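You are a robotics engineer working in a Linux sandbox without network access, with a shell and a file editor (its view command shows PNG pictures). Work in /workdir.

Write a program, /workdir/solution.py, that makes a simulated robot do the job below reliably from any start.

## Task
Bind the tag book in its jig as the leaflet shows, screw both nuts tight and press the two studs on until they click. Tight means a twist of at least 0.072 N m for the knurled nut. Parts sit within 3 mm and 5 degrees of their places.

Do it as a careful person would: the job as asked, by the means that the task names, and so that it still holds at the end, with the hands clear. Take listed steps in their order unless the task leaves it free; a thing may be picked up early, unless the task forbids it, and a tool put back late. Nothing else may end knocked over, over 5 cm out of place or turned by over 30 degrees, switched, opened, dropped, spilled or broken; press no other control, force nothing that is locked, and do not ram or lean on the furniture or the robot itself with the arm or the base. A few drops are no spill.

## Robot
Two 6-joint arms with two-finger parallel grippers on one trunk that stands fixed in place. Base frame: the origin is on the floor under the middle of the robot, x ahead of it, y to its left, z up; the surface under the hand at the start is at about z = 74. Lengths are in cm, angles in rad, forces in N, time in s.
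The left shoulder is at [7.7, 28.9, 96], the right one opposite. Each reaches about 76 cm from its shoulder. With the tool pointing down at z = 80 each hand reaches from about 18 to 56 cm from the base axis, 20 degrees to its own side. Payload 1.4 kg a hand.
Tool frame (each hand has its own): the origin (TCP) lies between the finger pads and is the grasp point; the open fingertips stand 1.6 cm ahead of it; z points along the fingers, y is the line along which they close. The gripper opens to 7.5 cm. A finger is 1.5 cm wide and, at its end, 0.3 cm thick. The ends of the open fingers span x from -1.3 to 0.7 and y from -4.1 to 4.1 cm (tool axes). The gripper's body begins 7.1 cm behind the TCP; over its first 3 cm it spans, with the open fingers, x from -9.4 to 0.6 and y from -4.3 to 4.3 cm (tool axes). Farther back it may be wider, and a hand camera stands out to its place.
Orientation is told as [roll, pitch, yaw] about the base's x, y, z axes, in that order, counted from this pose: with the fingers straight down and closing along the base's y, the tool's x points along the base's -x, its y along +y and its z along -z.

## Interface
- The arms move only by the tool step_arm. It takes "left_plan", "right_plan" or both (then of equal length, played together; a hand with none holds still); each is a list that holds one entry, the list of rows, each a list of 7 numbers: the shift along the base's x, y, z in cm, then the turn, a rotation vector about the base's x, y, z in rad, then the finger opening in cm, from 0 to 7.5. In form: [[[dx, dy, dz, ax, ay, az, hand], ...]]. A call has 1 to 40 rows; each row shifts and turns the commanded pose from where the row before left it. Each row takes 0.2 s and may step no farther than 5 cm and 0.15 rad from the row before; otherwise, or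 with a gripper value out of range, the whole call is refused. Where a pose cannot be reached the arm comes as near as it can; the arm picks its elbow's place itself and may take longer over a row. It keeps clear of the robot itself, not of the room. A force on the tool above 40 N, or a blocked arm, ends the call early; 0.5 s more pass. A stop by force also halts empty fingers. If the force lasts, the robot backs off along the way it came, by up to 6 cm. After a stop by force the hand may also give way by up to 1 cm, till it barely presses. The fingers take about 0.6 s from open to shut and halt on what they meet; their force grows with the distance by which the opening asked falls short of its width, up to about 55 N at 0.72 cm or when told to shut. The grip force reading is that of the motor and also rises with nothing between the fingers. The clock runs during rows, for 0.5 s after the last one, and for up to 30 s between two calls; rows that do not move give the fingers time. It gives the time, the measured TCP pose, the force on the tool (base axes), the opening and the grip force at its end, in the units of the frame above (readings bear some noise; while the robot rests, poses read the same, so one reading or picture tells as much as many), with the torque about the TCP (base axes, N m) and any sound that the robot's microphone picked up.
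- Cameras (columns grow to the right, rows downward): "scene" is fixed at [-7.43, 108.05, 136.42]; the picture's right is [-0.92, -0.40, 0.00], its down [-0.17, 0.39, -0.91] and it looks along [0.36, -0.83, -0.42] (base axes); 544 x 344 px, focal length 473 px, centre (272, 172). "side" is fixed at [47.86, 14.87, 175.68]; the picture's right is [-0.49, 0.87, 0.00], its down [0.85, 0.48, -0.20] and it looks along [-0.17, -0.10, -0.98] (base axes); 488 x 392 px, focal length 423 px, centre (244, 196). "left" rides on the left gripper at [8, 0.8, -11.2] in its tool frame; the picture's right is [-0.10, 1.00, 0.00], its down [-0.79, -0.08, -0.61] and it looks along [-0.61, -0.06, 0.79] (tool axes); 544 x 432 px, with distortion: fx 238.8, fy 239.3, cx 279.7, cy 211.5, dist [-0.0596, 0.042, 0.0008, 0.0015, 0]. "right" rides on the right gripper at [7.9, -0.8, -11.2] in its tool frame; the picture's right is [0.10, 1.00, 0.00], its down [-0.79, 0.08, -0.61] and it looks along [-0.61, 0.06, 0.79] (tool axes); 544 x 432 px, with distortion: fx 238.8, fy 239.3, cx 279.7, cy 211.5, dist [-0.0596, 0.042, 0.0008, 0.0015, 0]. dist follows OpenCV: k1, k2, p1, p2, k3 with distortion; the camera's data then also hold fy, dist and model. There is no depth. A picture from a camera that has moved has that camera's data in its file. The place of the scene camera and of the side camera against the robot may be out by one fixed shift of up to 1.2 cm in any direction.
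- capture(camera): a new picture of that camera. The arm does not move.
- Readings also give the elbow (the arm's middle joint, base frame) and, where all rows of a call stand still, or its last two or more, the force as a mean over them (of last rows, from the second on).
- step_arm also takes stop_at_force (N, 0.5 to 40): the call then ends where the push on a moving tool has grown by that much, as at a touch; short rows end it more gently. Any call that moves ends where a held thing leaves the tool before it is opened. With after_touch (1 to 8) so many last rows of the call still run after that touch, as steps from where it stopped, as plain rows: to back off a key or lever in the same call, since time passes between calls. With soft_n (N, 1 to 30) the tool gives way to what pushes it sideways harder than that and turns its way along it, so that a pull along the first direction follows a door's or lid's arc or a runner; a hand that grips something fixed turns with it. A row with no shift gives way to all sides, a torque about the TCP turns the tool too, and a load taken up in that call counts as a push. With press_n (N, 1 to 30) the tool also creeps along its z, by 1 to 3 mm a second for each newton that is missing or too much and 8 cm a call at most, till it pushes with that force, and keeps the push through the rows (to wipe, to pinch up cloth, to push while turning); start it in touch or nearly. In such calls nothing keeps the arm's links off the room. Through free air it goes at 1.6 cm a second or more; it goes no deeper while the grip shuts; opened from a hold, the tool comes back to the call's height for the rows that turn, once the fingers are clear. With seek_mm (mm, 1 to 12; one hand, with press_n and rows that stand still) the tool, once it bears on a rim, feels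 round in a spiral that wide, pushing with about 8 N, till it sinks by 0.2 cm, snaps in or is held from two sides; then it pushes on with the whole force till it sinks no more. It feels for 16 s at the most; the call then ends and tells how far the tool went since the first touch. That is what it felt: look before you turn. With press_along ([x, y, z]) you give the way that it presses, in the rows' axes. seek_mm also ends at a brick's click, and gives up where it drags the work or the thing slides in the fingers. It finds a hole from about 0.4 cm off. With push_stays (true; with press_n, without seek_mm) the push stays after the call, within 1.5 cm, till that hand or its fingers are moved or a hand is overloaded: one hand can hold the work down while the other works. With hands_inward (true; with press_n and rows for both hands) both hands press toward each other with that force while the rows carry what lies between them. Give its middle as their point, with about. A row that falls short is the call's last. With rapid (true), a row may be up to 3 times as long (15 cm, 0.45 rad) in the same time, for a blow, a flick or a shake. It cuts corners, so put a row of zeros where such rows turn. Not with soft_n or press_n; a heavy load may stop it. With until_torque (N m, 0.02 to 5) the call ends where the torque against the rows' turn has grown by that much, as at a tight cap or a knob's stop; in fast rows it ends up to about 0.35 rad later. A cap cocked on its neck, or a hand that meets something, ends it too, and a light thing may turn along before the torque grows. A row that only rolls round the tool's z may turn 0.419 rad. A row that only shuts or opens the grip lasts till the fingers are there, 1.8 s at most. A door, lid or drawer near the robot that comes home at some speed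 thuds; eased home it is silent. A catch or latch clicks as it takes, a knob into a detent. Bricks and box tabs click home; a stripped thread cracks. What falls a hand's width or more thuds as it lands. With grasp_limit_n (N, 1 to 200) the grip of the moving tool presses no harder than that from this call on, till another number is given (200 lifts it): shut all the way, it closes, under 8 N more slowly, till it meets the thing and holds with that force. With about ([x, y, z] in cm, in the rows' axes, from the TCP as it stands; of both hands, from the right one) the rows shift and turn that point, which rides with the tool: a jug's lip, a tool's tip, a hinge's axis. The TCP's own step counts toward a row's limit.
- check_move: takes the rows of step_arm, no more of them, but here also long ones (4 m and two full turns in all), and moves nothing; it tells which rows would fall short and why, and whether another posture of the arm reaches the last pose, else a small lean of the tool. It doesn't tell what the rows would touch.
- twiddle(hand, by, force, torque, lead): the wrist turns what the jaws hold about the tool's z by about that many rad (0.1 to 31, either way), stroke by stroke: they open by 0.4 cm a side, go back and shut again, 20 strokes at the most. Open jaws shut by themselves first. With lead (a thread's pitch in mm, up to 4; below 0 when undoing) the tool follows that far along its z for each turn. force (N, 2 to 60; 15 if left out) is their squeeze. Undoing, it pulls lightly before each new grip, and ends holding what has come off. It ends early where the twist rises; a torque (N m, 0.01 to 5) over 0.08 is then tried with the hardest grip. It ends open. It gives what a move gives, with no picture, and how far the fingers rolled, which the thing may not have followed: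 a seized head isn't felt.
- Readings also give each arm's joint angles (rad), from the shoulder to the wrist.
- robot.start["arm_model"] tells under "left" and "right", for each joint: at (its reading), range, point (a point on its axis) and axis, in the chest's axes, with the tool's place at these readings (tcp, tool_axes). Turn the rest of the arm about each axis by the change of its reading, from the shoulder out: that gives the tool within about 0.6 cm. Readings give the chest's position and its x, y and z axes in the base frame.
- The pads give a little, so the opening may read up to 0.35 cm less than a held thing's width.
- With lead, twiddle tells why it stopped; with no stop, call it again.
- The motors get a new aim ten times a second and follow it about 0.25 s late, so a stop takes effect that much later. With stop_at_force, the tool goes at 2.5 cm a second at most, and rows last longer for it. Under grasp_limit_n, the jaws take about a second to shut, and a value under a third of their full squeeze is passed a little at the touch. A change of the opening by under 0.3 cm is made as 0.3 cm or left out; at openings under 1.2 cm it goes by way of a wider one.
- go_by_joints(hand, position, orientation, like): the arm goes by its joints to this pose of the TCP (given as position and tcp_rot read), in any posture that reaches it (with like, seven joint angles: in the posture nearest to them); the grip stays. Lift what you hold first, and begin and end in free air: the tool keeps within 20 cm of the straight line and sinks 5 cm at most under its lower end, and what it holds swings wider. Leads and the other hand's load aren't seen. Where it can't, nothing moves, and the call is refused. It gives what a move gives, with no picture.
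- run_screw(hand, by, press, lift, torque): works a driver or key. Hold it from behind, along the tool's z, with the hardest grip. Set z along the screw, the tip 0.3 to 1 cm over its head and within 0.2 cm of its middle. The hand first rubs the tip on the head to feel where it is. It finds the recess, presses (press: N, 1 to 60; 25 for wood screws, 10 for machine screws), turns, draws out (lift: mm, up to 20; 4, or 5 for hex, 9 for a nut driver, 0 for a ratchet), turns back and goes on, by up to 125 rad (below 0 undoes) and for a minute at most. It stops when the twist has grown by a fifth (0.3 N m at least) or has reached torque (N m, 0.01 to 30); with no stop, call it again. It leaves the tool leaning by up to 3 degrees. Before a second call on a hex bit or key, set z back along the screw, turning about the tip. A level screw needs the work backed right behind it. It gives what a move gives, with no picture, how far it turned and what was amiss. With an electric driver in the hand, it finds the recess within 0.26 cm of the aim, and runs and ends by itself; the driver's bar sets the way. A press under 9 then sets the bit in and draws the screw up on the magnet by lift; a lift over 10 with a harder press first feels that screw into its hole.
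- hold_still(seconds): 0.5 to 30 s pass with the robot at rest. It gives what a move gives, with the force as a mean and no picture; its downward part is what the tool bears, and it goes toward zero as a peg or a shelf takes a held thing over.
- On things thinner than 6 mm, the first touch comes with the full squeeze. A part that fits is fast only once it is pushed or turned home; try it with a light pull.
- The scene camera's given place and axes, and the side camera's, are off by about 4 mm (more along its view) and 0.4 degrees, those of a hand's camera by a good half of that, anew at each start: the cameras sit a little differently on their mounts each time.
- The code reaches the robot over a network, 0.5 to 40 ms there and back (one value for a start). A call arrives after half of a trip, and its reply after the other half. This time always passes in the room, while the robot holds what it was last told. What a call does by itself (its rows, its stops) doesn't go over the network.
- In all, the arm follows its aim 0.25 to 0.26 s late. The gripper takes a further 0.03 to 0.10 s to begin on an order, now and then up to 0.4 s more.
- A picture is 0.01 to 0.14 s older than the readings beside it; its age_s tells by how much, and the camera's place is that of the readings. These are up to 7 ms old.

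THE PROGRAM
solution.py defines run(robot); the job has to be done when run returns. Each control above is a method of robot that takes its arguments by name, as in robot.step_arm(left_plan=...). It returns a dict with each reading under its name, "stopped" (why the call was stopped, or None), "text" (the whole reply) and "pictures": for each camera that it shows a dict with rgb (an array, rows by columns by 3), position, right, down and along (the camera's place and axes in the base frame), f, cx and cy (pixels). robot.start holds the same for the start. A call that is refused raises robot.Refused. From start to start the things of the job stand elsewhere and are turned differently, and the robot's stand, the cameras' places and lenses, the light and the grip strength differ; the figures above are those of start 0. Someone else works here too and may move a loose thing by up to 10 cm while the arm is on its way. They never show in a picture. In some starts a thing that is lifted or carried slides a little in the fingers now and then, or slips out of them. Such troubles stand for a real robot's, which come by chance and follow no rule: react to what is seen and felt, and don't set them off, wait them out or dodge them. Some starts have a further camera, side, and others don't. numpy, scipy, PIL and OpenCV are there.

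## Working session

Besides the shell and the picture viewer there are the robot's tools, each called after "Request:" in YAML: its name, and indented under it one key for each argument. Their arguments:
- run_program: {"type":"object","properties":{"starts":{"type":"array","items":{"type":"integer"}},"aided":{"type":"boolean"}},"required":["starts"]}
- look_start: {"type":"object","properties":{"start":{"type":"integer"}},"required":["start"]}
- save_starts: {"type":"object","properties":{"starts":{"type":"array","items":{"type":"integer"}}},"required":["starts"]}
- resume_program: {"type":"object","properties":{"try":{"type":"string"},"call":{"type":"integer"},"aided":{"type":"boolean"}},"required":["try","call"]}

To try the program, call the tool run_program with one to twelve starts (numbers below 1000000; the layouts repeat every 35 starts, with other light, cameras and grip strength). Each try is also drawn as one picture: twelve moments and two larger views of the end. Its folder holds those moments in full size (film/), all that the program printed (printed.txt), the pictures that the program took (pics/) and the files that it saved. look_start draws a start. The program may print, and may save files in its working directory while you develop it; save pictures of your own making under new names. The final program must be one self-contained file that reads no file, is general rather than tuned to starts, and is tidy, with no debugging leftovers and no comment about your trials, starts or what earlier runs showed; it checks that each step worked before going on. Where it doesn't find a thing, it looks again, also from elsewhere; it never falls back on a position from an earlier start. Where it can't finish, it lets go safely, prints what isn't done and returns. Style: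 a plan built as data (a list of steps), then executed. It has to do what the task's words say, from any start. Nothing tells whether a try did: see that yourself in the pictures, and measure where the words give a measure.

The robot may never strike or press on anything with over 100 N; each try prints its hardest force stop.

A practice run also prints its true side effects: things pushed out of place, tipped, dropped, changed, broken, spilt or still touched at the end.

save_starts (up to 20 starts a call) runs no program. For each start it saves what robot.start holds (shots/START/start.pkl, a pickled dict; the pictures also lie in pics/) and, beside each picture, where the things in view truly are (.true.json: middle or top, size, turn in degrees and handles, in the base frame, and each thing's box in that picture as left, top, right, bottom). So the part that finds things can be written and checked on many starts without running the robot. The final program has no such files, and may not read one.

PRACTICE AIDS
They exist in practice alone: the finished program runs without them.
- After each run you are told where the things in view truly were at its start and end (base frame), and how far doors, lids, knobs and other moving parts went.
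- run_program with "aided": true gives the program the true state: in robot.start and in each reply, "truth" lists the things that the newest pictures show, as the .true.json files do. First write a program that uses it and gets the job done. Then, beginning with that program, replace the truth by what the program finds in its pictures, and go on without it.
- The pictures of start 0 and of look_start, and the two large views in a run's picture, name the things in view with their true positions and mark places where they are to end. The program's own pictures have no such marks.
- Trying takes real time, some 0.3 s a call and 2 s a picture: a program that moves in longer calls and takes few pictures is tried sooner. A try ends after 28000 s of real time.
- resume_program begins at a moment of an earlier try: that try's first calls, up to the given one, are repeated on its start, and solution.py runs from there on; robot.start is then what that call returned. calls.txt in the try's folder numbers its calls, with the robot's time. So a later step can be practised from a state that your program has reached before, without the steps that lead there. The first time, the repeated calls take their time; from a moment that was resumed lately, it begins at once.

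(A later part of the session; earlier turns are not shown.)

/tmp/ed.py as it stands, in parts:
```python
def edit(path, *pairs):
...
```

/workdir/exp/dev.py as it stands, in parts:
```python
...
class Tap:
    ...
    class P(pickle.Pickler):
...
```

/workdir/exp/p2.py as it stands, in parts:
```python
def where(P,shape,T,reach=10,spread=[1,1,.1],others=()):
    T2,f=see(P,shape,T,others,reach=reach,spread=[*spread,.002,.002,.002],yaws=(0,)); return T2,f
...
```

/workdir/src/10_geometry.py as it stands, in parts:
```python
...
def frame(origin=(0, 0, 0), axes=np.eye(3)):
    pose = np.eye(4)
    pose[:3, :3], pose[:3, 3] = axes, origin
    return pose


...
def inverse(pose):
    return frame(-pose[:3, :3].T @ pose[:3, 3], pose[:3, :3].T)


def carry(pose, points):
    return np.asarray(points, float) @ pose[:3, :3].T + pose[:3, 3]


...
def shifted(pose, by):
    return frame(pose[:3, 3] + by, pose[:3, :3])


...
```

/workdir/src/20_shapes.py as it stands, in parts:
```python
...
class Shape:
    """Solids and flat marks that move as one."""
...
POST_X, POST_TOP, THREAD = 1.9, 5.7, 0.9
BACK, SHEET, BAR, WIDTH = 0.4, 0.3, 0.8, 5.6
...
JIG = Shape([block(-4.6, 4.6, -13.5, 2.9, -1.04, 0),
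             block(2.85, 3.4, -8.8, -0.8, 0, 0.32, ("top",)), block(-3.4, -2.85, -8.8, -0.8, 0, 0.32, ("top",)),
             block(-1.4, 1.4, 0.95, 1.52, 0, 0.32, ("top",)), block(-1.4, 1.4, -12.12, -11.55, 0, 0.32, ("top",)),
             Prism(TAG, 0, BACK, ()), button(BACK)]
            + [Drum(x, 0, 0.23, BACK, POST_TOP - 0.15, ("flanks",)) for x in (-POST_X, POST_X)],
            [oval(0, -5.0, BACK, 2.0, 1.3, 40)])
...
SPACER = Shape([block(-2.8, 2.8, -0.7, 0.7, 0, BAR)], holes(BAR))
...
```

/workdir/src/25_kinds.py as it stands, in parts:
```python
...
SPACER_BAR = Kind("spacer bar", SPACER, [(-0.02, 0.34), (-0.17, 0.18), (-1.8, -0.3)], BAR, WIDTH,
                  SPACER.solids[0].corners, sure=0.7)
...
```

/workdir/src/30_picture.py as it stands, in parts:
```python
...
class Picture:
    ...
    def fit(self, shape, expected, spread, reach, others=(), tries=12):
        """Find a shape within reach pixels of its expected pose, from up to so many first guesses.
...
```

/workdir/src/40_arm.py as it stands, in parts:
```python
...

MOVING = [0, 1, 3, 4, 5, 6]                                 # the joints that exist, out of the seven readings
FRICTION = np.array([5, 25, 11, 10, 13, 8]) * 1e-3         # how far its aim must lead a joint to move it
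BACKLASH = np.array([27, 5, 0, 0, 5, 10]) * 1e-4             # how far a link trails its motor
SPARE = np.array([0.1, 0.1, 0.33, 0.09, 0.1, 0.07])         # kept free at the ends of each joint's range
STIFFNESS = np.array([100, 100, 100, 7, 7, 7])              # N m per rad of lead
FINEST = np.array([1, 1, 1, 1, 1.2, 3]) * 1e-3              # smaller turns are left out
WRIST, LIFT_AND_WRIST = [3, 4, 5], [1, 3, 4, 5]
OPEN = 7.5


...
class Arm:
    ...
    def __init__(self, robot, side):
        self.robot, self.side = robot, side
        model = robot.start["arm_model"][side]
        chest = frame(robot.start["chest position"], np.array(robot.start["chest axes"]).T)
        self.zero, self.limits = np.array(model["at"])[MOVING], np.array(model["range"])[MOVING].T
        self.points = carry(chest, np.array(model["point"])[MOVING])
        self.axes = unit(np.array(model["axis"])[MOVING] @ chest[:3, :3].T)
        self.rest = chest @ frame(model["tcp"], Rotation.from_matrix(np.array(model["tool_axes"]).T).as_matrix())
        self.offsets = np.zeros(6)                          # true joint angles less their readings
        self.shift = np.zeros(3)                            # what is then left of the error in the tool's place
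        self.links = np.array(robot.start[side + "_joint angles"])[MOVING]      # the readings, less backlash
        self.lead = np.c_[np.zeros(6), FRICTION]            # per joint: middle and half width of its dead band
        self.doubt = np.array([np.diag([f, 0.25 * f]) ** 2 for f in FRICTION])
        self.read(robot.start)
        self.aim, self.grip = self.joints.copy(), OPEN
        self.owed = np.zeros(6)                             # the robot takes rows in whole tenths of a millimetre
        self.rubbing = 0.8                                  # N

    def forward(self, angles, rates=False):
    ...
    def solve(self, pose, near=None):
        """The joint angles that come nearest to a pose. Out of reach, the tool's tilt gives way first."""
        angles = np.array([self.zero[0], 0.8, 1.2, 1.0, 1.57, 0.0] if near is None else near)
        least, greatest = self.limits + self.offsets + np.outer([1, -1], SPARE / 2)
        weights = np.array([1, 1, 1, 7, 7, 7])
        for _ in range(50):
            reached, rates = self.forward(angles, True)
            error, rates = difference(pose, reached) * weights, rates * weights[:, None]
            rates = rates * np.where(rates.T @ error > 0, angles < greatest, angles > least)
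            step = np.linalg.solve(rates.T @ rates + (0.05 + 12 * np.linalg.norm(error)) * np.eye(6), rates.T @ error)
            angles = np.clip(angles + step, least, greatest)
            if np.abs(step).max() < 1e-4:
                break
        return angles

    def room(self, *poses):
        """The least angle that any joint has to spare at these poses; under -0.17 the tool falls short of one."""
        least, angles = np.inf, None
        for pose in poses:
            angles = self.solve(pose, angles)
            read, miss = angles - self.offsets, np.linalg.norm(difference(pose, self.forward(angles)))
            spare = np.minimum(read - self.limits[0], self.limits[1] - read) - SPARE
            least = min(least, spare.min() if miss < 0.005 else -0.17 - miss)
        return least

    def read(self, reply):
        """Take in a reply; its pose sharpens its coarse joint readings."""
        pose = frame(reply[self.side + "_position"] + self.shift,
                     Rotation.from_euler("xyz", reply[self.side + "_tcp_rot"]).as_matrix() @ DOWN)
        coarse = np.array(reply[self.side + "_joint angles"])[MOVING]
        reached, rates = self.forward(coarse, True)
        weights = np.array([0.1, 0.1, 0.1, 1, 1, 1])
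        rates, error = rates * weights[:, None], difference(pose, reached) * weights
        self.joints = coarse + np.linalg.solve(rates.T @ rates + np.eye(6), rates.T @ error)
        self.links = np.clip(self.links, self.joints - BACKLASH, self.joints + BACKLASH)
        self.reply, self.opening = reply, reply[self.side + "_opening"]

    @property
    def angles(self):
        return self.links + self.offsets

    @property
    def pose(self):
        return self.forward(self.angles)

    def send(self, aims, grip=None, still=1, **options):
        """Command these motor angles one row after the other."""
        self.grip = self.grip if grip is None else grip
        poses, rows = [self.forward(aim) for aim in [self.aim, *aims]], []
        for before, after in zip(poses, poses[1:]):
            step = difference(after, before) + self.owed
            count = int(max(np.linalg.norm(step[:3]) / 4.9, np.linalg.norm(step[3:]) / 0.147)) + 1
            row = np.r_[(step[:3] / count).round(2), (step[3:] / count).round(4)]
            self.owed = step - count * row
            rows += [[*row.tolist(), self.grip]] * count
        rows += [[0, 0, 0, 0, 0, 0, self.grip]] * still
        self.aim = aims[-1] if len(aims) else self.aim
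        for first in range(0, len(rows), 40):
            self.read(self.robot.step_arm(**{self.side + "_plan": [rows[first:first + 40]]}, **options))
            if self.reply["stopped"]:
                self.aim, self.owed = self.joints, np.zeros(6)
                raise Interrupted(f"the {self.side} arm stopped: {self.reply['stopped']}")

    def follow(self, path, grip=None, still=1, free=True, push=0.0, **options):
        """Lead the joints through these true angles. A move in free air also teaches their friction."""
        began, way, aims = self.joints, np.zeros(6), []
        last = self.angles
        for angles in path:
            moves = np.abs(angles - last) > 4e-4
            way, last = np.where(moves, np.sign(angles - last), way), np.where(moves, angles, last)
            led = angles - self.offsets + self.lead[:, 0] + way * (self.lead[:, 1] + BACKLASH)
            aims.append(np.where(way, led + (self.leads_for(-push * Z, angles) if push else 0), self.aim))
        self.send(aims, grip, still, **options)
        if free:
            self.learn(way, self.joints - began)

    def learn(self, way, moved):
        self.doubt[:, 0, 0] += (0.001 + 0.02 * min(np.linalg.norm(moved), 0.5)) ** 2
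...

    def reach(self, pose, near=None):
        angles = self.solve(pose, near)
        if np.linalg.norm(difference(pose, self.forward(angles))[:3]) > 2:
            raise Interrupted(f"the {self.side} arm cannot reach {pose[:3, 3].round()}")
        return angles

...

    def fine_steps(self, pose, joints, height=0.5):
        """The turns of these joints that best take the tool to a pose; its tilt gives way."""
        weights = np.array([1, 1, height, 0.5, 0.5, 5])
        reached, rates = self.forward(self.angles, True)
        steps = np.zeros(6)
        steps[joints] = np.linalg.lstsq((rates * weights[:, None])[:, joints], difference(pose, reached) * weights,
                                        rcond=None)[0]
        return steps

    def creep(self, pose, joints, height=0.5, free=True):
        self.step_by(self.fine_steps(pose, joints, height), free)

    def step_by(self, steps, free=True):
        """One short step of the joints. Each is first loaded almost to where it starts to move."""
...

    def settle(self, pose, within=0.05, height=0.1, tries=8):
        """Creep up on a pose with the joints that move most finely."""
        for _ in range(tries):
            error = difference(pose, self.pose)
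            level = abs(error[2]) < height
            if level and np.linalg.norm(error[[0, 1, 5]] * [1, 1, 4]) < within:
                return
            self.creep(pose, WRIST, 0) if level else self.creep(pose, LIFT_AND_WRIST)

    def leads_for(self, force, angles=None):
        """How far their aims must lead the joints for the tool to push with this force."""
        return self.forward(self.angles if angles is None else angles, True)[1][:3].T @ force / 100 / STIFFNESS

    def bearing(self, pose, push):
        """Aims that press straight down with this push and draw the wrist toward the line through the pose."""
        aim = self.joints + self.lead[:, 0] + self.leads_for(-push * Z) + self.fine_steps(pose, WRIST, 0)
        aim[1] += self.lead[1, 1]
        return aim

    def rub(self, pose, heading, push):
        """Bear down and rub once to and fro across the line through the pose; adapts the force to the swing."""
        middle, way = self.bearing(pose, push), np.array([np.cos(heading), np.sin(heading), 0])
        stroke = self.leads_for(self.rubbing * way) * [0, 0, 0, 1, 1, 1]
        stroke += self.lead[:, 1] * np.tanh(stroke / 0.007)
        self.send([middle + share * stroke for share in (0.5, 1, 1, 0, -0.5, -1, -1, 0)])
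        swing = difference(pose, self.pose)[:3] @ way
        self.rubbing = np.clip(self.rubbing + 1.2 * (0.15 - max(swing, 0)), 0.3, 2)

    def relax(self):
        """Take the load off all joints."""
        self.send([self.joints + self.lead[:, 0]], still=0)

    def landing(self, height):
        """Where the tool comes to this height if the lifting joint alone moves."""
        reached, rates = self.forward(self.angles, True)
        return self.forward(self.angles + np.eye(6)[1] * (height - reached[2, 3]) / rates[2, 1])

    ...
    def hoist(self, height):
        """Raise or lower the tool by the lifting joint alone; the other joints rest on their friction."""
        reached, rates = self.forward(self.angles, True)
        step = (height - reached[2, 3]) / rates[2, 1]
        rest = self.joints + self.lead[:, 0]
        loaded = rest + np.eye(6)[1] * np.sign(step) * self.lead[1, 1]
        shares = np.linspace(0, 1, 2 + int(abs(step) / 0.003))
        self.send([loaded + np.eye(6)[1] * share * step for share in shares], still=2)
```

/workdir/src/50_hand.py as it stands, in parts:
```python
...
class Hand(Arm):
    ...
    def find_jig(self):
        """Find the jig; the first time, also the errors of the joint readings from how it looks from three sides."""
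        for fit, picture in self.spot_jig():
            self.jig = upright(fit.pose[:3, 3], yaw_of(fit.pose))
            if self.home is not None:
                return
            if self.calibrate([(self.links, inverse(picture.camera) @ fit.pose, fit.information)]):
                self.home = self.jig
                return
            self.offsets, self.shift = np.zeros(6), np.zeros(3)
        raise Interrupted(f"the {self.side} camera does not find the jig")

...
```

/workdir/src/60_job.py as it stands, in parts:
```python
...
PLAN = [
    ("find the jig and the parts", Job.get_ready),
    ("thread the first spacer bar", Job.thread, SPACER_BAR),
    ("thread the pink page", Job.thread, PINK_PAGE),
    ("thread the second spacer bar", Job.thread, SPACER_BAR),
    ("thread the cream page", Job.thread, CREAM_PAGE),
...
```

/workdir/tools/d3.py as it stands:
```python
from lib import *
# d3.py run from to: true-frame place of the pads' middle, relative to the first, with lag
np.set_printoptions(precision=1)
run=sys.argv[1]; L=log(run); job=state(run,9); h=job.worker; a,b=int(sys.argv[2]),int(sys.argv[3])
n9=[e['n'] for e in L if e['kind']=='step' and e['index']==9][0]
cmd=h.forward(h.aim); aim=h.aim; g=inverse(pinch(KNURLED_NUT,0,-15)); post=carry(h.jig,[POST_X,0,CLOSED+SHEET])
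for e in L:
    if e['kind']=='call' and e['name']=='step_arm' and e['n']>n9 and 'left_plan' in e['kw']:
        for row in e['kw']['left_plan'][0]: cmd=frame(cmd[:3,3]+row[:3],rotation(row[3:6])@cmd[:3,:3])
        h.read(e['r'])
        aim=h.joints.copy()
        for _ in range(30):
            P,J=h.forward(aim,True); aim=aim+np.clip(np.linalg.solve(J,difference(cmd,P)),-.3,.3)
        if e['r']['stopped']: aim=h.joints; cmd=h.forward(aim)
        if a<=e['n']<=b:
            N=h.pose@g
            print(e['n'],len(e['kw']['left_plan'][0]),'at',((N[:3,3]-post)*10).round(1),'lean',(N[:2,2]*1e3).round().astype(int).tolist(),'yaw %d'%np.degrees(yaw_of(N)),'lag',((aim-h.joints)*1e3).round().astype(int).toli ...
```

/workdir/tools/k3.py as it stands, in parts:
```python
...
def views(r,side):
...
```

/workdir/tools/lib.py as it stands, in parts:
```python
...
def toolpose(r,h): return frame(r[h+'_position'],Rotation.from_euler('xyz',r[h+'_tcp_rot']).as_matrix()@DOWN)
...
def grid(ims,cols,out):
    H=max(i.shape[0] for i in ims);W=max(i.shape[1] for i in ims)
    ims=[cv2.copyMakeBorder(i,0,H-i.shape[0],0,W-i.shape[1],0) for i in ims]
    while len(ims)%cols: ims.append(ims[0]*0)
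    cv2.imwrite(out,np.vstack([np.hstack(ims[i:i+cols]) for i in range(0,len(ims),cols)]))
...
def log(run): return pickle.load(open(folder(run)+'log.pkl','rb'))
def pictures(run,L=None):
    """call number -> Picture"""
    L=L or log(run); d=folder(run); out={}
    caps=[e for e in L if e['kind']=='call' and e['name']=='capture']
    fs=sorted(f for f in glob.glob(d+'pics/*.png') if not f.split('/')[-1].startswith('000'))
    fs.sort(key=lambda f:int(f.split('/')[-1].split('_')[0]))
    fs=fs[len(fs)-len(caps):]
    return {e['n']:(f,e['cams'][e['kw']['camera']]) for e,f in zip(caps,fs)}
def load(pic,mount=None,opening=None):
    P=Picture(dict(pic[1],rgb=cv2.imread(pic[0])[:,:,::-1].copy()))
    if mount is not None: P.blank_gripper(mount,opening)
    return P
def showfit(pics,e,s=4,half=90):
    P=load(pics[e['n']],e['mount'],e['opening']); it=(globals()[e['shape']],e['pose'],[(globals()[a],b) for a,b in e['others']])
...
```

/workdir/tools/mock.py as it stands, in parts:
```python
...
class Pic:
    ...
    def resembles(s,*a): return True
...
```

```bash
cd /workdir/tools; cat > n2.py <<'E'
from lib import *
# roll motor torque (0.01 N m) at the ends of turning calls: gripped soft s, firm F, open o
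for run in sys.argv[1:]:
    L=log(run); step=0; out=[]; lim=200
    for e in L:
        if e['kind']=='step': step=e['index']; step>=9 and out.append('|')
        if e['kind']!='call' or e['name']!='step_arm' or 'left_plan' not in e['kw']: continue
        lim=e['kw'].get('grasp_limit_n',lim)
        if step not in(9,10): continue
        rows=np.array(e['kw']['left_plan'][0]); t=rows[:,5].sum(); r=e['r']; P=toolpose(r,'left')
        if abs(t)>.1 and not rows[-1,:6].any() and P[2,3]<84 and (r['left_opening']<1.6 or abs(t)>.5):
            out.append('%s%d'%('o' if r['left_opening']>1.6 else 'F' if lim>100 else 's',round(100*np.dot(r['left_ft_torque'],P[:3,2]))))
    print(run,' '.join(out))
E
python3 n2.py 024:67 024:36 024:35 024:60; python3 d5.py 024 2>&1 | tail -14 | cut -c1-170
```

```text
024:67 | s-2 o8 F-4 s-7 o4 F0 s-7 o3 F-6 s-4 o7 F-2 s-5 o6 F-10 s-5 o2 F-2 s-3 o5 F-4 s-4 o2 F-1 s-8 o2 F-4 s-6 o4 F-6 s-4 o1 F-6 s-4 o2 F-8 s-14 o3 F-22 s-13 o3 F-16 s-16 o2 F-22 | s0 o5 F-5 s-4 o2 F-11 s2 o4 F-2 s0 o5 F-9 s-7 o1 F-4 s-5 o6 F-7 s-2 o4 F-7 s-3 o7 F2 s-1 o5 F-9 s-6 o2 F-6 s-2 o7 F-2 s-1 o3 F-5 s-15 o3 F-21 s2 s-5 o2 F-25 s-13 o3 F-19 s-13 o5 F-25 s-13 o1 F-29 s-14 o2 F-24 s-17 o3 F-29 s4 s-16 o4 F-26 s-20 o3 F-28 s-17 o3 F-26 s-19 o3 F-25 s-17 o3 F-30 s-18 o5 F-32 s-16 o4 F-32 s-14 o1 F-31 s-19 o5 F-32 s-13 o-1 F-30 s-16 o4 F-30 s-19 o3 F-26 s-19 o3 F-18 s-21 o3 F-18 s-9 o4 F-23 s-23 o4 F-20 s-18 o3 F-18 s-14 o6 F-16 | | |
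024:36 | s-6 o0 F-7 s-6 o10 F-11 s-8 o6 F-5 s-4 o7 F-14 s-6 o4 F-9 s-8 o6 F-7 s-6 o4 F-6 s-12 o1 F-6 s-6 o3 F-7 s-6 o3 F-6 s-3 o3 F-6 s-1 o4 F-8 s-5 o3 F-10 s-5 o5 F-7 s-2 o3 F-1 s-7 o4 F-12 s-4 o8 F-3 s-8 o4 F-8 s-14 o4 F-21 s-9 o1 F-13 s-16 o4 F-16 s-16 o4 F-12 s-20 o1 F-16 s-15 o5 F-16 s-13 o2 F-11 s-16 o3 F-16 s-16 o4 F-15 | s-7 o7 F-10 s-11 o7 F-7 s-8 o6 F-1 s-8 o9 s-9 o6 F-10 s-9 o4 F-10 s-8 o5 F-3 s-6 o6 F-5 s-3 o10 F-5 s-10 o2 F-1 s-11 o5 F-7 s-6 o8 F-4 s-6 o6 s-3 o5 F-7 s-22 o6 F-5 s-17 o6 F-22 s-15 o9 F-24 s-15 o5 F-24 s-21 o7 F-8 s-8 F-8 s5 |
024:35 | s-4 o0 F-5 s-8 o6 F-3 s-3 o6 F-8 s-11 o4 F-8 s-6 o2 F-10 s-8 o7 F-8 s-7 o3 F-10 s-6 o6 s-5 o6 F-5 s-9 o1 F-8 s-10 o5 F-6 s-5 o5 F-5 s-17 o1 F-20 s-14 o3 F-21 s-12 o5 F-17 | s2 o2 F-10 s-6 o1 F-5 s-5 o2 F-11 s-4 o4 F-8 s-4 o8 F-8 s-3 o2 F-4 s-2 o6 F-9 s-1 o9 o-7 |
024:60 | s-4 o6 F-5 s-5 o4 F1 s-6 o6 F-3 s-3 o6 F-4 s-13 o4 F-7 s-9 o4 F0 s-6 o6 F-6 s-7 o1 F-2 s-7 o4 F-5 s-8 o7 F-3 s-13 o2 F0 s-14 o5 |
left 720 fk resid [0.3 0.4 0.3 0.9 1.1 1.1] [ 0.  -0.1  0.1  0.  -0.  -0.1]
0 239 f [6, 7, 4, 7, 6, 7, 5, 6, 6, 5, 7] load,c,v [ 0.  -0.1 -0.4] g 0.0+-0.0 res 1.6 1.9 c per run 0.4
1 341 f [24, 28, 24, 24, 25, 25, 24, 24, 25, 24, 25] load,c,v [ 2.3 -3.2  0.4] g 9.8+-1.9 res 3.2 3.9 c per run 1.3
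2 341 f [12, 11, 12, 15, 15, 13, 13, 16, 12, 13, 14] load,c,v [ 0.8 -2.3  1. ] g 4.9+-0.3 res 4.7 7.4 c per run 1.2
3 298 f [9, 6, 8, 9, 8, 7, 9, 10, 11, 10, 11] load,c,v [ 1.1 -0.9  1.6] g 0.4+-0.2 res 3.8 6.0 c per run 1.1
4 178 f [9, 13, 13, 14, 13, 10, 11, 14, 11, 12, 11] load,c,v [ 0.5 -0.7  0. ] g 0.1+-0.1 res 2.7 3.3 c per run 1.0
5 240 f [8, 12, 8, 12, 6, 7, 9, 11, 10, 7, 8] load,c,v [4.3 0.8 1.4] g 0.0+-0.0 res 3.0 4.3 c per run 2.0
right 265 fk resid [0.3 0.3 0.3 1.  1.1 1. ] [ 0.  -0.   0.1  0.  -0.1 -0. ]
0 173 f [5, 7, 6, 5, 7, 5, 6, 6, 6, 5, 6, 6] load,c,v [-0.  -0.8  0.1] g 0.0+-0.0 res 1.8 1.8 c per run 0.6
1 250 f [21, 19, 20, 19, 20, 21, 19, 20, 23, 19, 20, 22] load,c,v [ 2.3 -3.1 -0.3] g 8.1+-2.2 res 3.0 3.6 c per run 1.2
2 245 f [13, 11, 11, 12, 13, 14, 14, 15, 13, 15, 14, 12] load,c,v [ 0.8 -1.9  0.8] g 4.8+-0.2 res 4.7 5.7 c per run 1.9
3 222 f [9, 10, 7, 11, 9, 8, 9, 11, 11, 12, 11, 8] load,c,v [ 5.7 -1.6  1.7] g 0.3+-0.2 res 3.9 4.8 c per run 1.2
4 161 f [9, 12, 10, 11, 14, 15, 11, 10, 14, 11, 10, 13] load,c,v [12.8 -1.4  0.6] g 0.1+-0.0 res 2.3 2.3 c per run 0.8
5 186 f [9, 7, 10, 11, 11, 12, 11, 7, 10, 10, 8, 10] load,c,v [-8.1 -0.9  0.8] g 0.0+-0.0 res 2.4 2.4 c per run 0.8
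```

```bash
cd /workdir/tools; python3 - <<'E'
from lib import *
ims=[]
for run,idx in (('024:6',[4,6,7]),('024:19',[0,6]),('024:2',[0,2]),('024:38',[3])):
    L=log(run); pics=pictures(run,L); C=[e for e in L if e['kind']=='confirm' and e['backed'][1]>0]
    for i in idx:
        n=C[i]['n']; F=[e for e in L if e['kind']=='fit' and e['n']==n and e['shape']=='SPACER']
        if not F: print(run,i,C[i]['name']); continue
        ims.append(showfit(pics,max(F,key=lambda e:e['backed']),2.6,62))
grid(ims,4,'../v/a.png')
E
```

```text
(no output)
```

View /workdir/v/a.png

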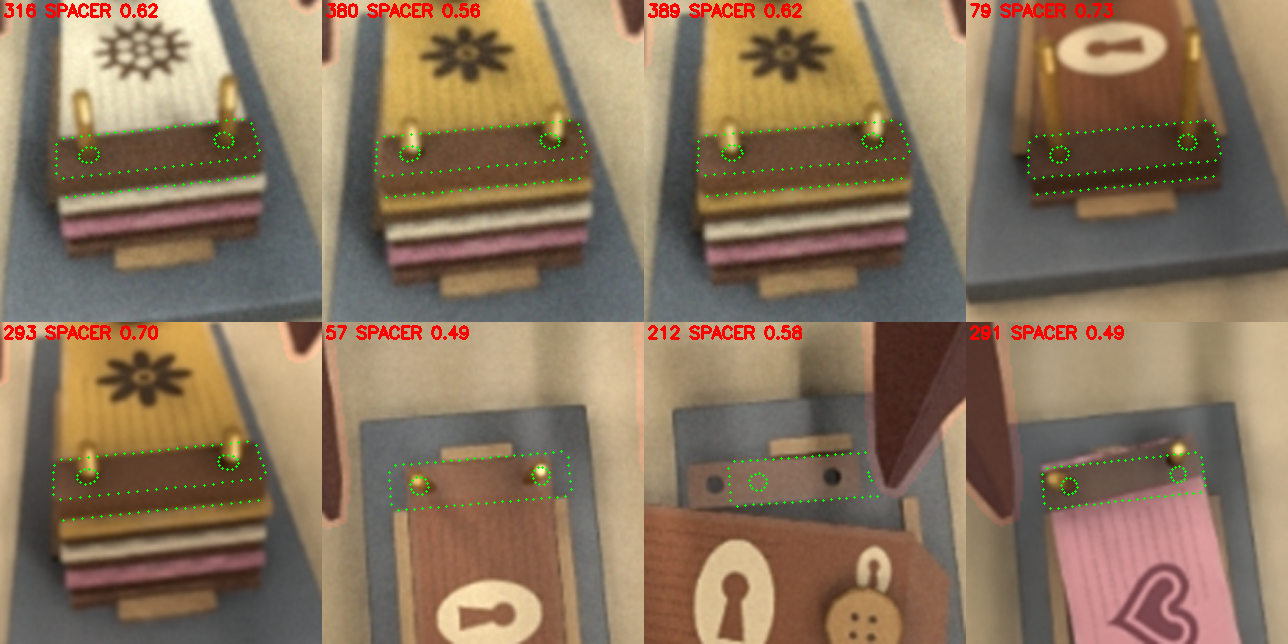

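```bash
cd /workdir/tools; cat > n3.py <<'E'
from lib import *
class Sil(Prism):
    def edges(s,eye,focal):
        sight=eye-s.rim[:,:3]; px=(s.top-s.foot)*focal*(sight*np.cross(s.rim[:,3:],Z)).sum(1)/(sight**2).sum(1)
        return [s.rim[px<0.4],s.rim[px>2.5]-[0,0,s.top-s.foot,0,0,0]]
SIL=Shape([Sil(SPACER.solids[0].corners,0,BAR)])
order=[p[2] for p in PLAN[1:9]]; res={}
for r in (19,35,36,46,51,53,6,60,67):
    run='024:%d'%r; L=log(run); pics=pictures(run,L); step=0; views={}
    for e in L:
        if e['kind']=='step': step=e['index']
        if e['kind']=='fit' and e['shape']=='JIG' and e['by'][-1]=='inspect' and step<9: views[step]=e
        if e['kind']=='look' and e['by']=='calibrate' and e['side']=='left': tint=e['tint']
        if e['kind']=='fit' and e['shape']=='JIG' and e['by'][-1]=='calibrate' and step==0: views[0]=e
    for k in range(1,9):
        kind=order[k-1]; seat=frame((BACK+sum(o.height for o in order[:k-1]))*Z)
        for pos in (1,0):
            e=views[k-1+pos]; P=load(pics[e['n']],e['mount'],e['opening']); P.camera=e['camera']; P.table_tint=tint; J=e['camera']@e['pose']
            for nm,sh,oth in (('asis',kind.shape,()),('posts',kind.shape,[(JIG,J)]))+((('sil',SIL,[(JIG,J)]),) if kind is SPACER_BAR else ()):
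                best=0
                for h in np.arange(0,.7 if pos else POST_TOP-seat[2,3],.3):
                    f=P.fit(sh,J@shifted(seat,h*Z),[0.1,0.1,0.4,0.06,0.03,0.03],2,oth,tries=2)
                    if f.backed>best and P.resembles(kind,f.pose) and np.hypot(*(inverse(J@seat)@f.pose)[:2,3])<.35: best=f.backed
                res.setdefault((kind.name+(' first' if k==1 else ''),nm,pos),[]).append(best)
for k,v in sorted(res.items()): print(k,'min %.2f med %.2f max %.2f'%(min(v),np.median(v),max(v)))
E
python3 n3.py
```

```text
('cream page', 'asis', 0) min 0.00 med 0.00 max 0.25
('cream page', 'asis', 1) min 0.79 med 0.91 max 0.97
('cream page', 'posts', 0) min 0.00 med 0.00 max 0.25
('cream page', 'posts', 1) min 0.79 med 0.95 max 1.00
('front cover', 'asis', 0) min 0.00 med 0.00 max 0.00
('front cover', 'asis', 1) min 0.79 med 0.89 max 0.94
('front cover', 'posts', 0) min 0.00 med 0.00 max 0.00
('front cover', 'posts', 1) min 0.80 med 0.92 max 0.98
('gold page', 'asis', 0) min 0.00 med 0.00 max 0.00
('gold page', 'asis', 1) min 0.75 med 0.84 max 0.94
('gold page', 'posts', 0) min 0.00 med 0.00 max 0.00
('gold page', 'posts', 1) min 0.76 med 0.84 max 0.96
('pink page', 'asis', 0) min 0.00 med 0.00 max 0.00
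('pink page', 'asis', 1) min 0.86 med 0.88 max 0.93
('pink page', 'posts', 0) min 0.00 med 0.00 max 0.00
('pink page', 'posts', 1) min 0.88 med 0.94 max 0.98
('spacer bar', 'asis', 0) min 0.00 med 0.00 max 0.42
('spacer bar', 'asis', 1) min 0.62 med 0.76 max 0.87
('spacer bar', 'posts', 0) min 0.00 med 0.00 max 0.43
('spacer bar', 'posts', 1) min 0.66 med 0.83 max 0.97
('spacer bar', 'sil', 0) min 0.00 med 0.00 max 0.42
('spacer bar', 'sil', 1) min 0.77 med 0.96 max 1.00
('spacer bar first', 'asis', 0) min 0.32 med 0.42 max 0.45
('spacer bar first', 'asis', 1) min 0.68 med 0.80 max 0.85
('spacer bar first', 'posts', 0) min 0.33 med 0.40 max 0.46
('spacer bar first', 'posts', 1) min 0.83 med 0.86 max 0.94
('spacer bar first', 'sil', 0) min 0.35 med 0.46 max 0.52
('spacer bar first', 'sil', 1) min 0.73 med 0.81 max 0.92
```

```bash
cd /workdir/tools; cat ed.py; cat > /tmp/e1.py <<'E'
import sys; sys.path.insert(0,'/workdir/tools')
from ed import edit
edit('/workdir/src/40_arm.py',
(('MOVING =','STIFFNESS ='),'''MOVING = [0, 1, 3, 4, 5, 6]                             # the joints that exist, out of the seven readings
FRICTION = np.array([6, 3.3, 13, 10, 12, 9]) * 1e-3     # how far its aim must lead a joint to move it
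LOADED = np.array([0, 0.49, 0, 0, 0, 0]) * 1e-3         # and how much farther for each cm that the arm is stretched
SAG = np.array([0, -3, -2, -1, -1, 0]) * 1e-3           # the middle of that dead band
BACKLASH = np.array([27, 5, 0, 0, 5, 10]) * 1e-4        # how far a link trails its motor
SPARE = np.array([0.1, 0.1, 0.2, 0.09, 0.1, 0.07])      # kept free at the ends of each joint's range
STRAIGHT_ELBOW = 0.5                                    # beyond this the arm's own steering is unsteady
'''),
('''STIFFNESS = np.array([100, 100, 100, 7, 7, 7])              # N m''','''STIFFNESS = np.array([100, 100, 100, 7, 7, 7])          # N m'''),
('''* 1e-3              # smaller''','''* 1e-3          # smaller'''),
('''        self.points = carry(chest''','''        self.limits[0, 2] = STRAIGHT_ELBOW
        self.points = carry(chest'''),
(('        self.lead = np.c_','        self.read(robot.start)'),'''        self.wear = np.ones(6)                              # each joint's friction as a share of the usual
        self.clicks = 0
'''),
('under -0.17 the tool','under -0.1 the tool'),('else -0.17 - miss','else -0.1 - miss'),
('''        self.reply, self.opening = reply, reply[self.side + "_opening"]
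''','''        self.reply, self.opening = reply, reply[self.side + "_opening"]
        self.clicks += any(sound in str(reply.get("heard")) for sound in ("snap", "click"))
'''),
('''    def send(self''','''    @property
    def twist(self):
        """The torque with which the wrist turns the tool clockwise."""
        return -self.pose[:3, 2] @ self.reply[self.side + "_ft_torque"]

    def friction(self, angles):
        return self.wear * (FRICTION + LOADED * abs(self.forward(angles, True)[1][2, 1]))

    def send(self'''),
(('    def follow(','    def reach('),'''    def follow(self, path, grip=None, still=1, free=True, push=0.0, **options):
        """Lead the joints through these true angles. A long move in free air also teaches their friction."""
        began, way, aims = self.joints, np.zeros(6), []
        last = self.angles
        for angles in path:
            moves = np.abs(angles - last) > 4e-4
            way, last = np.where(moves, np.sign(angles - last), way), np.where(moves, angles, last)
            lead = SAG + way * (self.friction(angles) + BACKLASH) + self.leads_for(-push * Z, angles)
            aims.append(np.where(way, angles - self.offsets + lead, self.aim))
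        self.send(aims, grip, still, **options)
        shown = self.wear * (self.aim - self.joints - SAG) * way / self.friction(self.angles)
        self.wear += 0.08 * (np.clip(shown, 0.5, 1.5) - self.wear) * (way * (self.joints - began) > 0.02) * free

'''),
(('    def creep(','    def settle('),'''    def step_by(self, steps):
        """One short step of the joints. Each is first loaded almost to where it starts to move."""
        steps = steps * (np.abs(steps) > FINEST)
        way = np.sign(steps)
        loaded = (self.aim - self.joints - SAG) * way
        primed = self.aim + way * np.maximum(0, 0.8 * self.friction(self.angles) - loaded)
        self.send([(self.aim + primed) / 2, primed, primed + 0.4 * steps, primed + 0.8 * steps], still=2)

'''),
('''            self.creep(pose, WRIST, 0) if level else self.creep(pose, LIFT_AND_WRIST)''','''            self.step_by(self.fine_steps(pose, WRIST, 0) if level else self.fine_steps(pose, LIFT_AND_WRIST, 0.5))'''),
('def fine_steps(self, pose, joints, height=0.5)','def fine_steps(self, pose, joints, height)'),
('''        aim = self.joints + self.lead[:, 0] + self.leads_for(-push * Z) + self.fine_steps(pose, WRIST, 0)
        aim[1] += self.lead[1, 1]
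        return aim
''','''        lead = SAG + LIFT * self.friction(self.angles) + self.leads_for(-push * Z, self.angles)
        return self.joints + lead + self.fine_steps(pose, WRIST, 0)
'''),
('def leads_for(self, force, angles=None)','def leads_for(self, force, angles)'),
('self.forward(self.angles if angles is None else angles, True)','self.forward(angles, True)'),
('''self.leads_for(self.rubbing * way) * [0, 0, 0, 1, 1, 1]
        stroke += self.lead[:, 1] * np.tanh''','''self.leads_for(self.rubbing * way, self.angles) * [0, 0, 0, 1, 1, 1]
        stroke += self.friction(self.angles) * np.tanh'''),
('''    def relax(self):
        """Take the load off all joints."""
        self.send([self.joints + self.lead[:, 0]], still=0)
''','''    def relax(self, grip=None):
        """Take the load off all joints; then, if asked, move the fingers."""
        self.send([self.joints + SAG], still=0)
        if grip is not None:
            self.send([], grip, still=2)
'''),
('self.angles + np.eye(6)[1] * (height','self.angles + LIFT * (height'),
(('        rest = self.joints + self.lead','        shares = np.linspace(0, 1, 2'),'''        loaded = self.joints + SAG + LIFT * np.sign(step) * self.friction(self.angles)
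'''),
('[loaded + np.eye(6)[1] * share * step','[loaded + LIFT * share * step'),
('''WRIST, LIFT_AND_WRIST = [3, 4, 5], [1, 3, 4, 5]
''','''WRIST, LIFT_AND_WRIST = [3, 4, 5], [1, 3, 4, 5]
LIFT = np.eye(6)[1]                                     # a turn of the shoulder that lowers the tool
'''))
E
python3 /tmp/e1.py; grep -n "lead\[" ../src/*.py; grep -n "creep" ../src/*.py; python3 - <<'E'
import pickle
L=pickle.load(open('/workdir/runs/024_start67/log.pkl','rb'))
for e in L:
    if e['kind']=='call' and (e['r'].get('heard') or e['r'].get('stopped')): print(e['n'],e['r'].get('heard'),e['r'].get('stopped'))
print([k for k in L[0]['r']]); print(L[0]['r']['arm_model']['left']['range'])
E
tail -30 ../runs/024_start67/printed.txt | cut -c1-300
```

```text
def edit(path, *pairs):
    path='/workdir/src/'+path if '/' not in path else path
    s=open(path).read()
    for old,new in pairs:
        if isinstance(old,tuple):
            a=s.index(old[0]); b=s.index(old[1],a+1) if old[1] else len(s); s=s[:a]+new+s[b:]
        else:
            assert s.count(old)==1,(s.count(old),old); s=s.replace(old,new)
    open(path,'w').write(s)
755 None stopped in row 29 (left hand): the held thing left the tool; the commanded pose is now the measured one
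826 None stopped in row 27 (left hand): the held thing left the tool; the commanded pose is now the measured one
1048 snap None
1274 snap None
['stopped', 'text', 'clock', 'left_position', 'left_tcp_rot', 'left_ft_force', 'left_ft_torque', 'left_opening', 'left_grasp_force', 'left_joint angles', 'left_elbow', 'right_position', 'right_tcp_rot', 'right_ft_force', 'right_ft_torque', 'right_opening', 'right_grasp_force', 'right_joint angles', 'right_elbow', 'chest position', 'chest axes', 'truth', 'arm_model']
[[-2.58309, 3.01942], [-1.53589, 2.05949], [0.0, 0.0], [0.03491, 3.05433], [-1.53589, 1.53589], [0.03491, 3.10669], [-2.05949, 2.05949]]
While trying to screw the near nut tight: the left arm stopped: stopped in row 29 (left hand): the held thing left the tool; the commanded pose is now the measured one
While trying to screw the near nut tight: the left arm stopped: stopped in row 27 (left hand): the held thing left the tool; the commanded pose is now the measured one
While trying to press on the jewel stud: the jewel stud does not go on
done 1278
5299 s
```

```bash
cd /workdir/tools; python3 - <<'E'
import pickle
L=pickle.load(open('/workdir/runs/024_start67/log.pkl','rb'))
for e in L:
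    if e['kind']=='call' and e['name']=='step_arm' and e['n'] in (753,754,755,756,757,758): r=e['r']; print(e['n'],r['right_ft_force'],r['right_ft_torque'],r['right_position'],'L',r['left_ft_force'],r['left_ft_torque'],r['left_opening'],r['left_grasp_force'],r['left_position'])
E
python3 d3.py 024:67 745 756 2>&1 | cut -c1-200 | tail -12
```

```text
753 [0.5, 0.0, 1.3] [-0.04, 0.0, 0.01] [30.34, -32.51, 95.7] L [5.6, -6.8, 1.5] [0.1, 0.02, 0.24] 1.35 49.9 [40.29, 1.33, 82.31]
755 [0.4, 0.5, 0.8] [0.03, -0.02, 0.04] [30.34, -32.52, 95.7] L [1.2, -0.3, -0.6] [0.07, 0.0, -0.03] 0.0 0.0 [39.83, 0.8, 82.41]
756 [-0.3, -0.3, -0.8] [-0.01, -0.03, 0.03] [30.34, -32.52, 95.7] L [5.5, -6.1, 1.4] [0.07, 0.0, -0.03] 0.0 0.0 [39.86, 0.54, 82.15]
757 [-0.7, 0.1, 0.2] [0.0, 0.0, 0.0] [30.34, -32.52, 95.7] L [5.4, -6.1, 0.0] [0.1, 0.01, -0.04] 0.0 0.8 [39.87, 0.52, 82.07]
758 [0.1, 0.0, 0.8] [-0.02, 0.0, 0.01] [30.34, -32.52, 95.7] L [6.8, -6.0, 1.5] [0.08, 0.07, -0.04] 0.0 0.1 [39.85, 0.47, 81.97]
Traceback (most recent call last):
  File "/workdir/tools/d3.py", line 10, in <module>
    h.read(e['r'])
    ~~~~~~^^^^^^^^
  File "/workdir/src/40_arm.py", line 91, in read
    self.clicks += any(sound in str(reply.get("heard")) for sound in ("snap", "click"))
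    ^^^^^^^^^^^
AttributeError: 'Hand' object has no attribute 'clicks'. Did you mean: 'links'?
```

```bash
cd /workdir/tools; cat > n4.py <<'E'
from lib import *
import os
# things that lay on a tray/table and then lay elsewhere (not relay spot); also grip force
for d in sorted(glob.glob('/workdir/runs/%s_start*'%sys.argv[1])):
    r=d.split('start')[-1]; L=log(sys.argv[1]+':'+r); seen=[]; out=[]; step=0; F=[]
    for e in L:
        if e['kind']=='step': step=e['index']
        if e['kind'] not in('start','call'): continue
        if e['r'].get('left_grasp_force',0)>20 and e['kw'].get('grasp_limit_n',200)>100 and step<9: F.append(e['r']['left_grasp_force'])
        if e['r'].get('heard') not in(None,'snap'): out.append((e['n'],e['r']['heard']))
        for t in e['r'].get('truth',[]):
            c=np.array(t['centre'])
            if (c[2]>76.6 and t['name']!='back cover'): continue
            if not any(n==t['name'] and np.linalg.norm(c[:2]-p[:2])<1.5 for n,p in seen):
                seen.append((t['name'],c))
                if e['n']>27:
                    J=[p for n,p in seen if n=='back cover'][0]; rel=c-J
                    if np.linalg.norm(rel[:2]-[-12,-1.2])>1.8 and np.linalg.norm(rel[:2]-[0,5.3])>1: out.append((e['n'],step,t['name'],rel[:2].round().tolist(),c[2],t['tilt']))
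    print(r,'grip %.0f'%np.median(F or [0]),out[:5])
E
python3 n4.py 024 | cut -c1-330
```

```text
Traceback (most recent call last):
  File "/workdir/tools/n4.py", line 18, in <module>
    if np.linalg.norm(rel[:2]-[-12,-1.2])>1.8 and np.linalg.norm(rel[:2]-[0,5.3])>1: out.append((e['n'],step,t['name'],rel[:2].round().tolist(),c[2],t['tilt']))
                                                                                                                                                     ~^^^^^^^^
KeyError: 'tilt'
```

```bash
cd /workdir/tools; sed -i "s/t\['tilt'\]/t.get('tilt')/" n4.py; python3 n4.py 024 | cut -c1-330
```

```text
19 grip 60 [(80, 2, 'pink t-shirt', [14.0, 55.0], np.float64(76.2), None), (420, 9, 'knurled nut', [-10.0, 7.0], np.float64(74.7), 0)]
2 grip 52 [(162, 1, 'back cover', [-1.0, 1.0], np.float64(78.5), 0), (167, 1, 'back cover', [-4.0, 2.0], np.float64(78.6), 14), (264, 1, 'back cover', [1.0, 1.0], np.float64(78.5), 0)]
35 grip 55 [(716, 10, 'back cover', [-1.0, 1.0], np.float64(78.6), 6), (719, 10, 'spacer bar', [2.0, 5.0], np.float64(76.5), 0), (767, 10, 'spacer bar', [4.0, 5.0], np.float64(76.5), 0), (870, 10, 'back cover', [2.0, 1.0], np.float64(79.2), 13)]
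36 grip 54 [(119, 3, 'spacer bar', [-1.0, 35.0], np.float64(75.0), 0), (1040, 10, 'back cover', [-5.0, 1.0], np.float64(78.6), 4), (1041, 10, 'spacer bar', [-0.0, 4.0], np.float64(76.6), 2), (1048, 10, 'back cover', [-6.0, 2.0], np.float64(78.3), 4), (1050, 10, 'back cover', [-3.0, 10.0], np.float64(78.0), 11)]
38 grip 59 [(79, 2, 'pink t-shirt', [14.0, 55.0], np.float64(76.2), None)]
44 grip 53 []
46 grip 54 [(427, 9, 'spacer bar', [1.0, 7.0], np.float64(76.5), 1), (427, 9, 'back cover', [-3.0, 4.0], np.float64(78.6), 1), (437, 9, 'spacer bar', [4.0, 6.0], np.float64(76.5), 1), (437, 9, 'back cover', [3.0, 11.0], np.float64(78.6), 1), (447, 9, 'spacer bar', [3.0, 4.0], np.float64(76.6), 3)]
51 grip 57 [(771, 9, 'back cover', [-4.0, 1.0], np.float64(79.3), 10), (792, 9, 'knurled nut', [1.0, -24.0], np.float64(75.3), 0)]
53 grip 52 [(655, 9, 'back cover', [-1.0, 1.0], np.float64(78.6), 3), (657, 9, 'back cover', [-3.0, 7.0], np.float64(78.7), 4), (659, 9, 'back cover', [-3.0, 13.0], np.float64(76.8), 91)]
6 grip 51 [(167, 4, 'cream page', [-18.0, 4.0], np.float64(74.5), 0)]
60 grip 60 [(93, 2, 'pink t-shirt', [14.0, 55.0], np.float64(76.2), None), (563, 9, 'back cover', [2.0, -0.0], np.float64(79.4), 39), (565, 9, 'knurled nut', [5.0, 6.0], np.float64(76.6), 90), (565, 9, 'back cover', [4.0, -0.0], np.float64(78.4), 90)]
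67 grip 50 [(105, 3, 'spacer bar', [-1.0, -34.0], np.float64(75.0), 0)]
```

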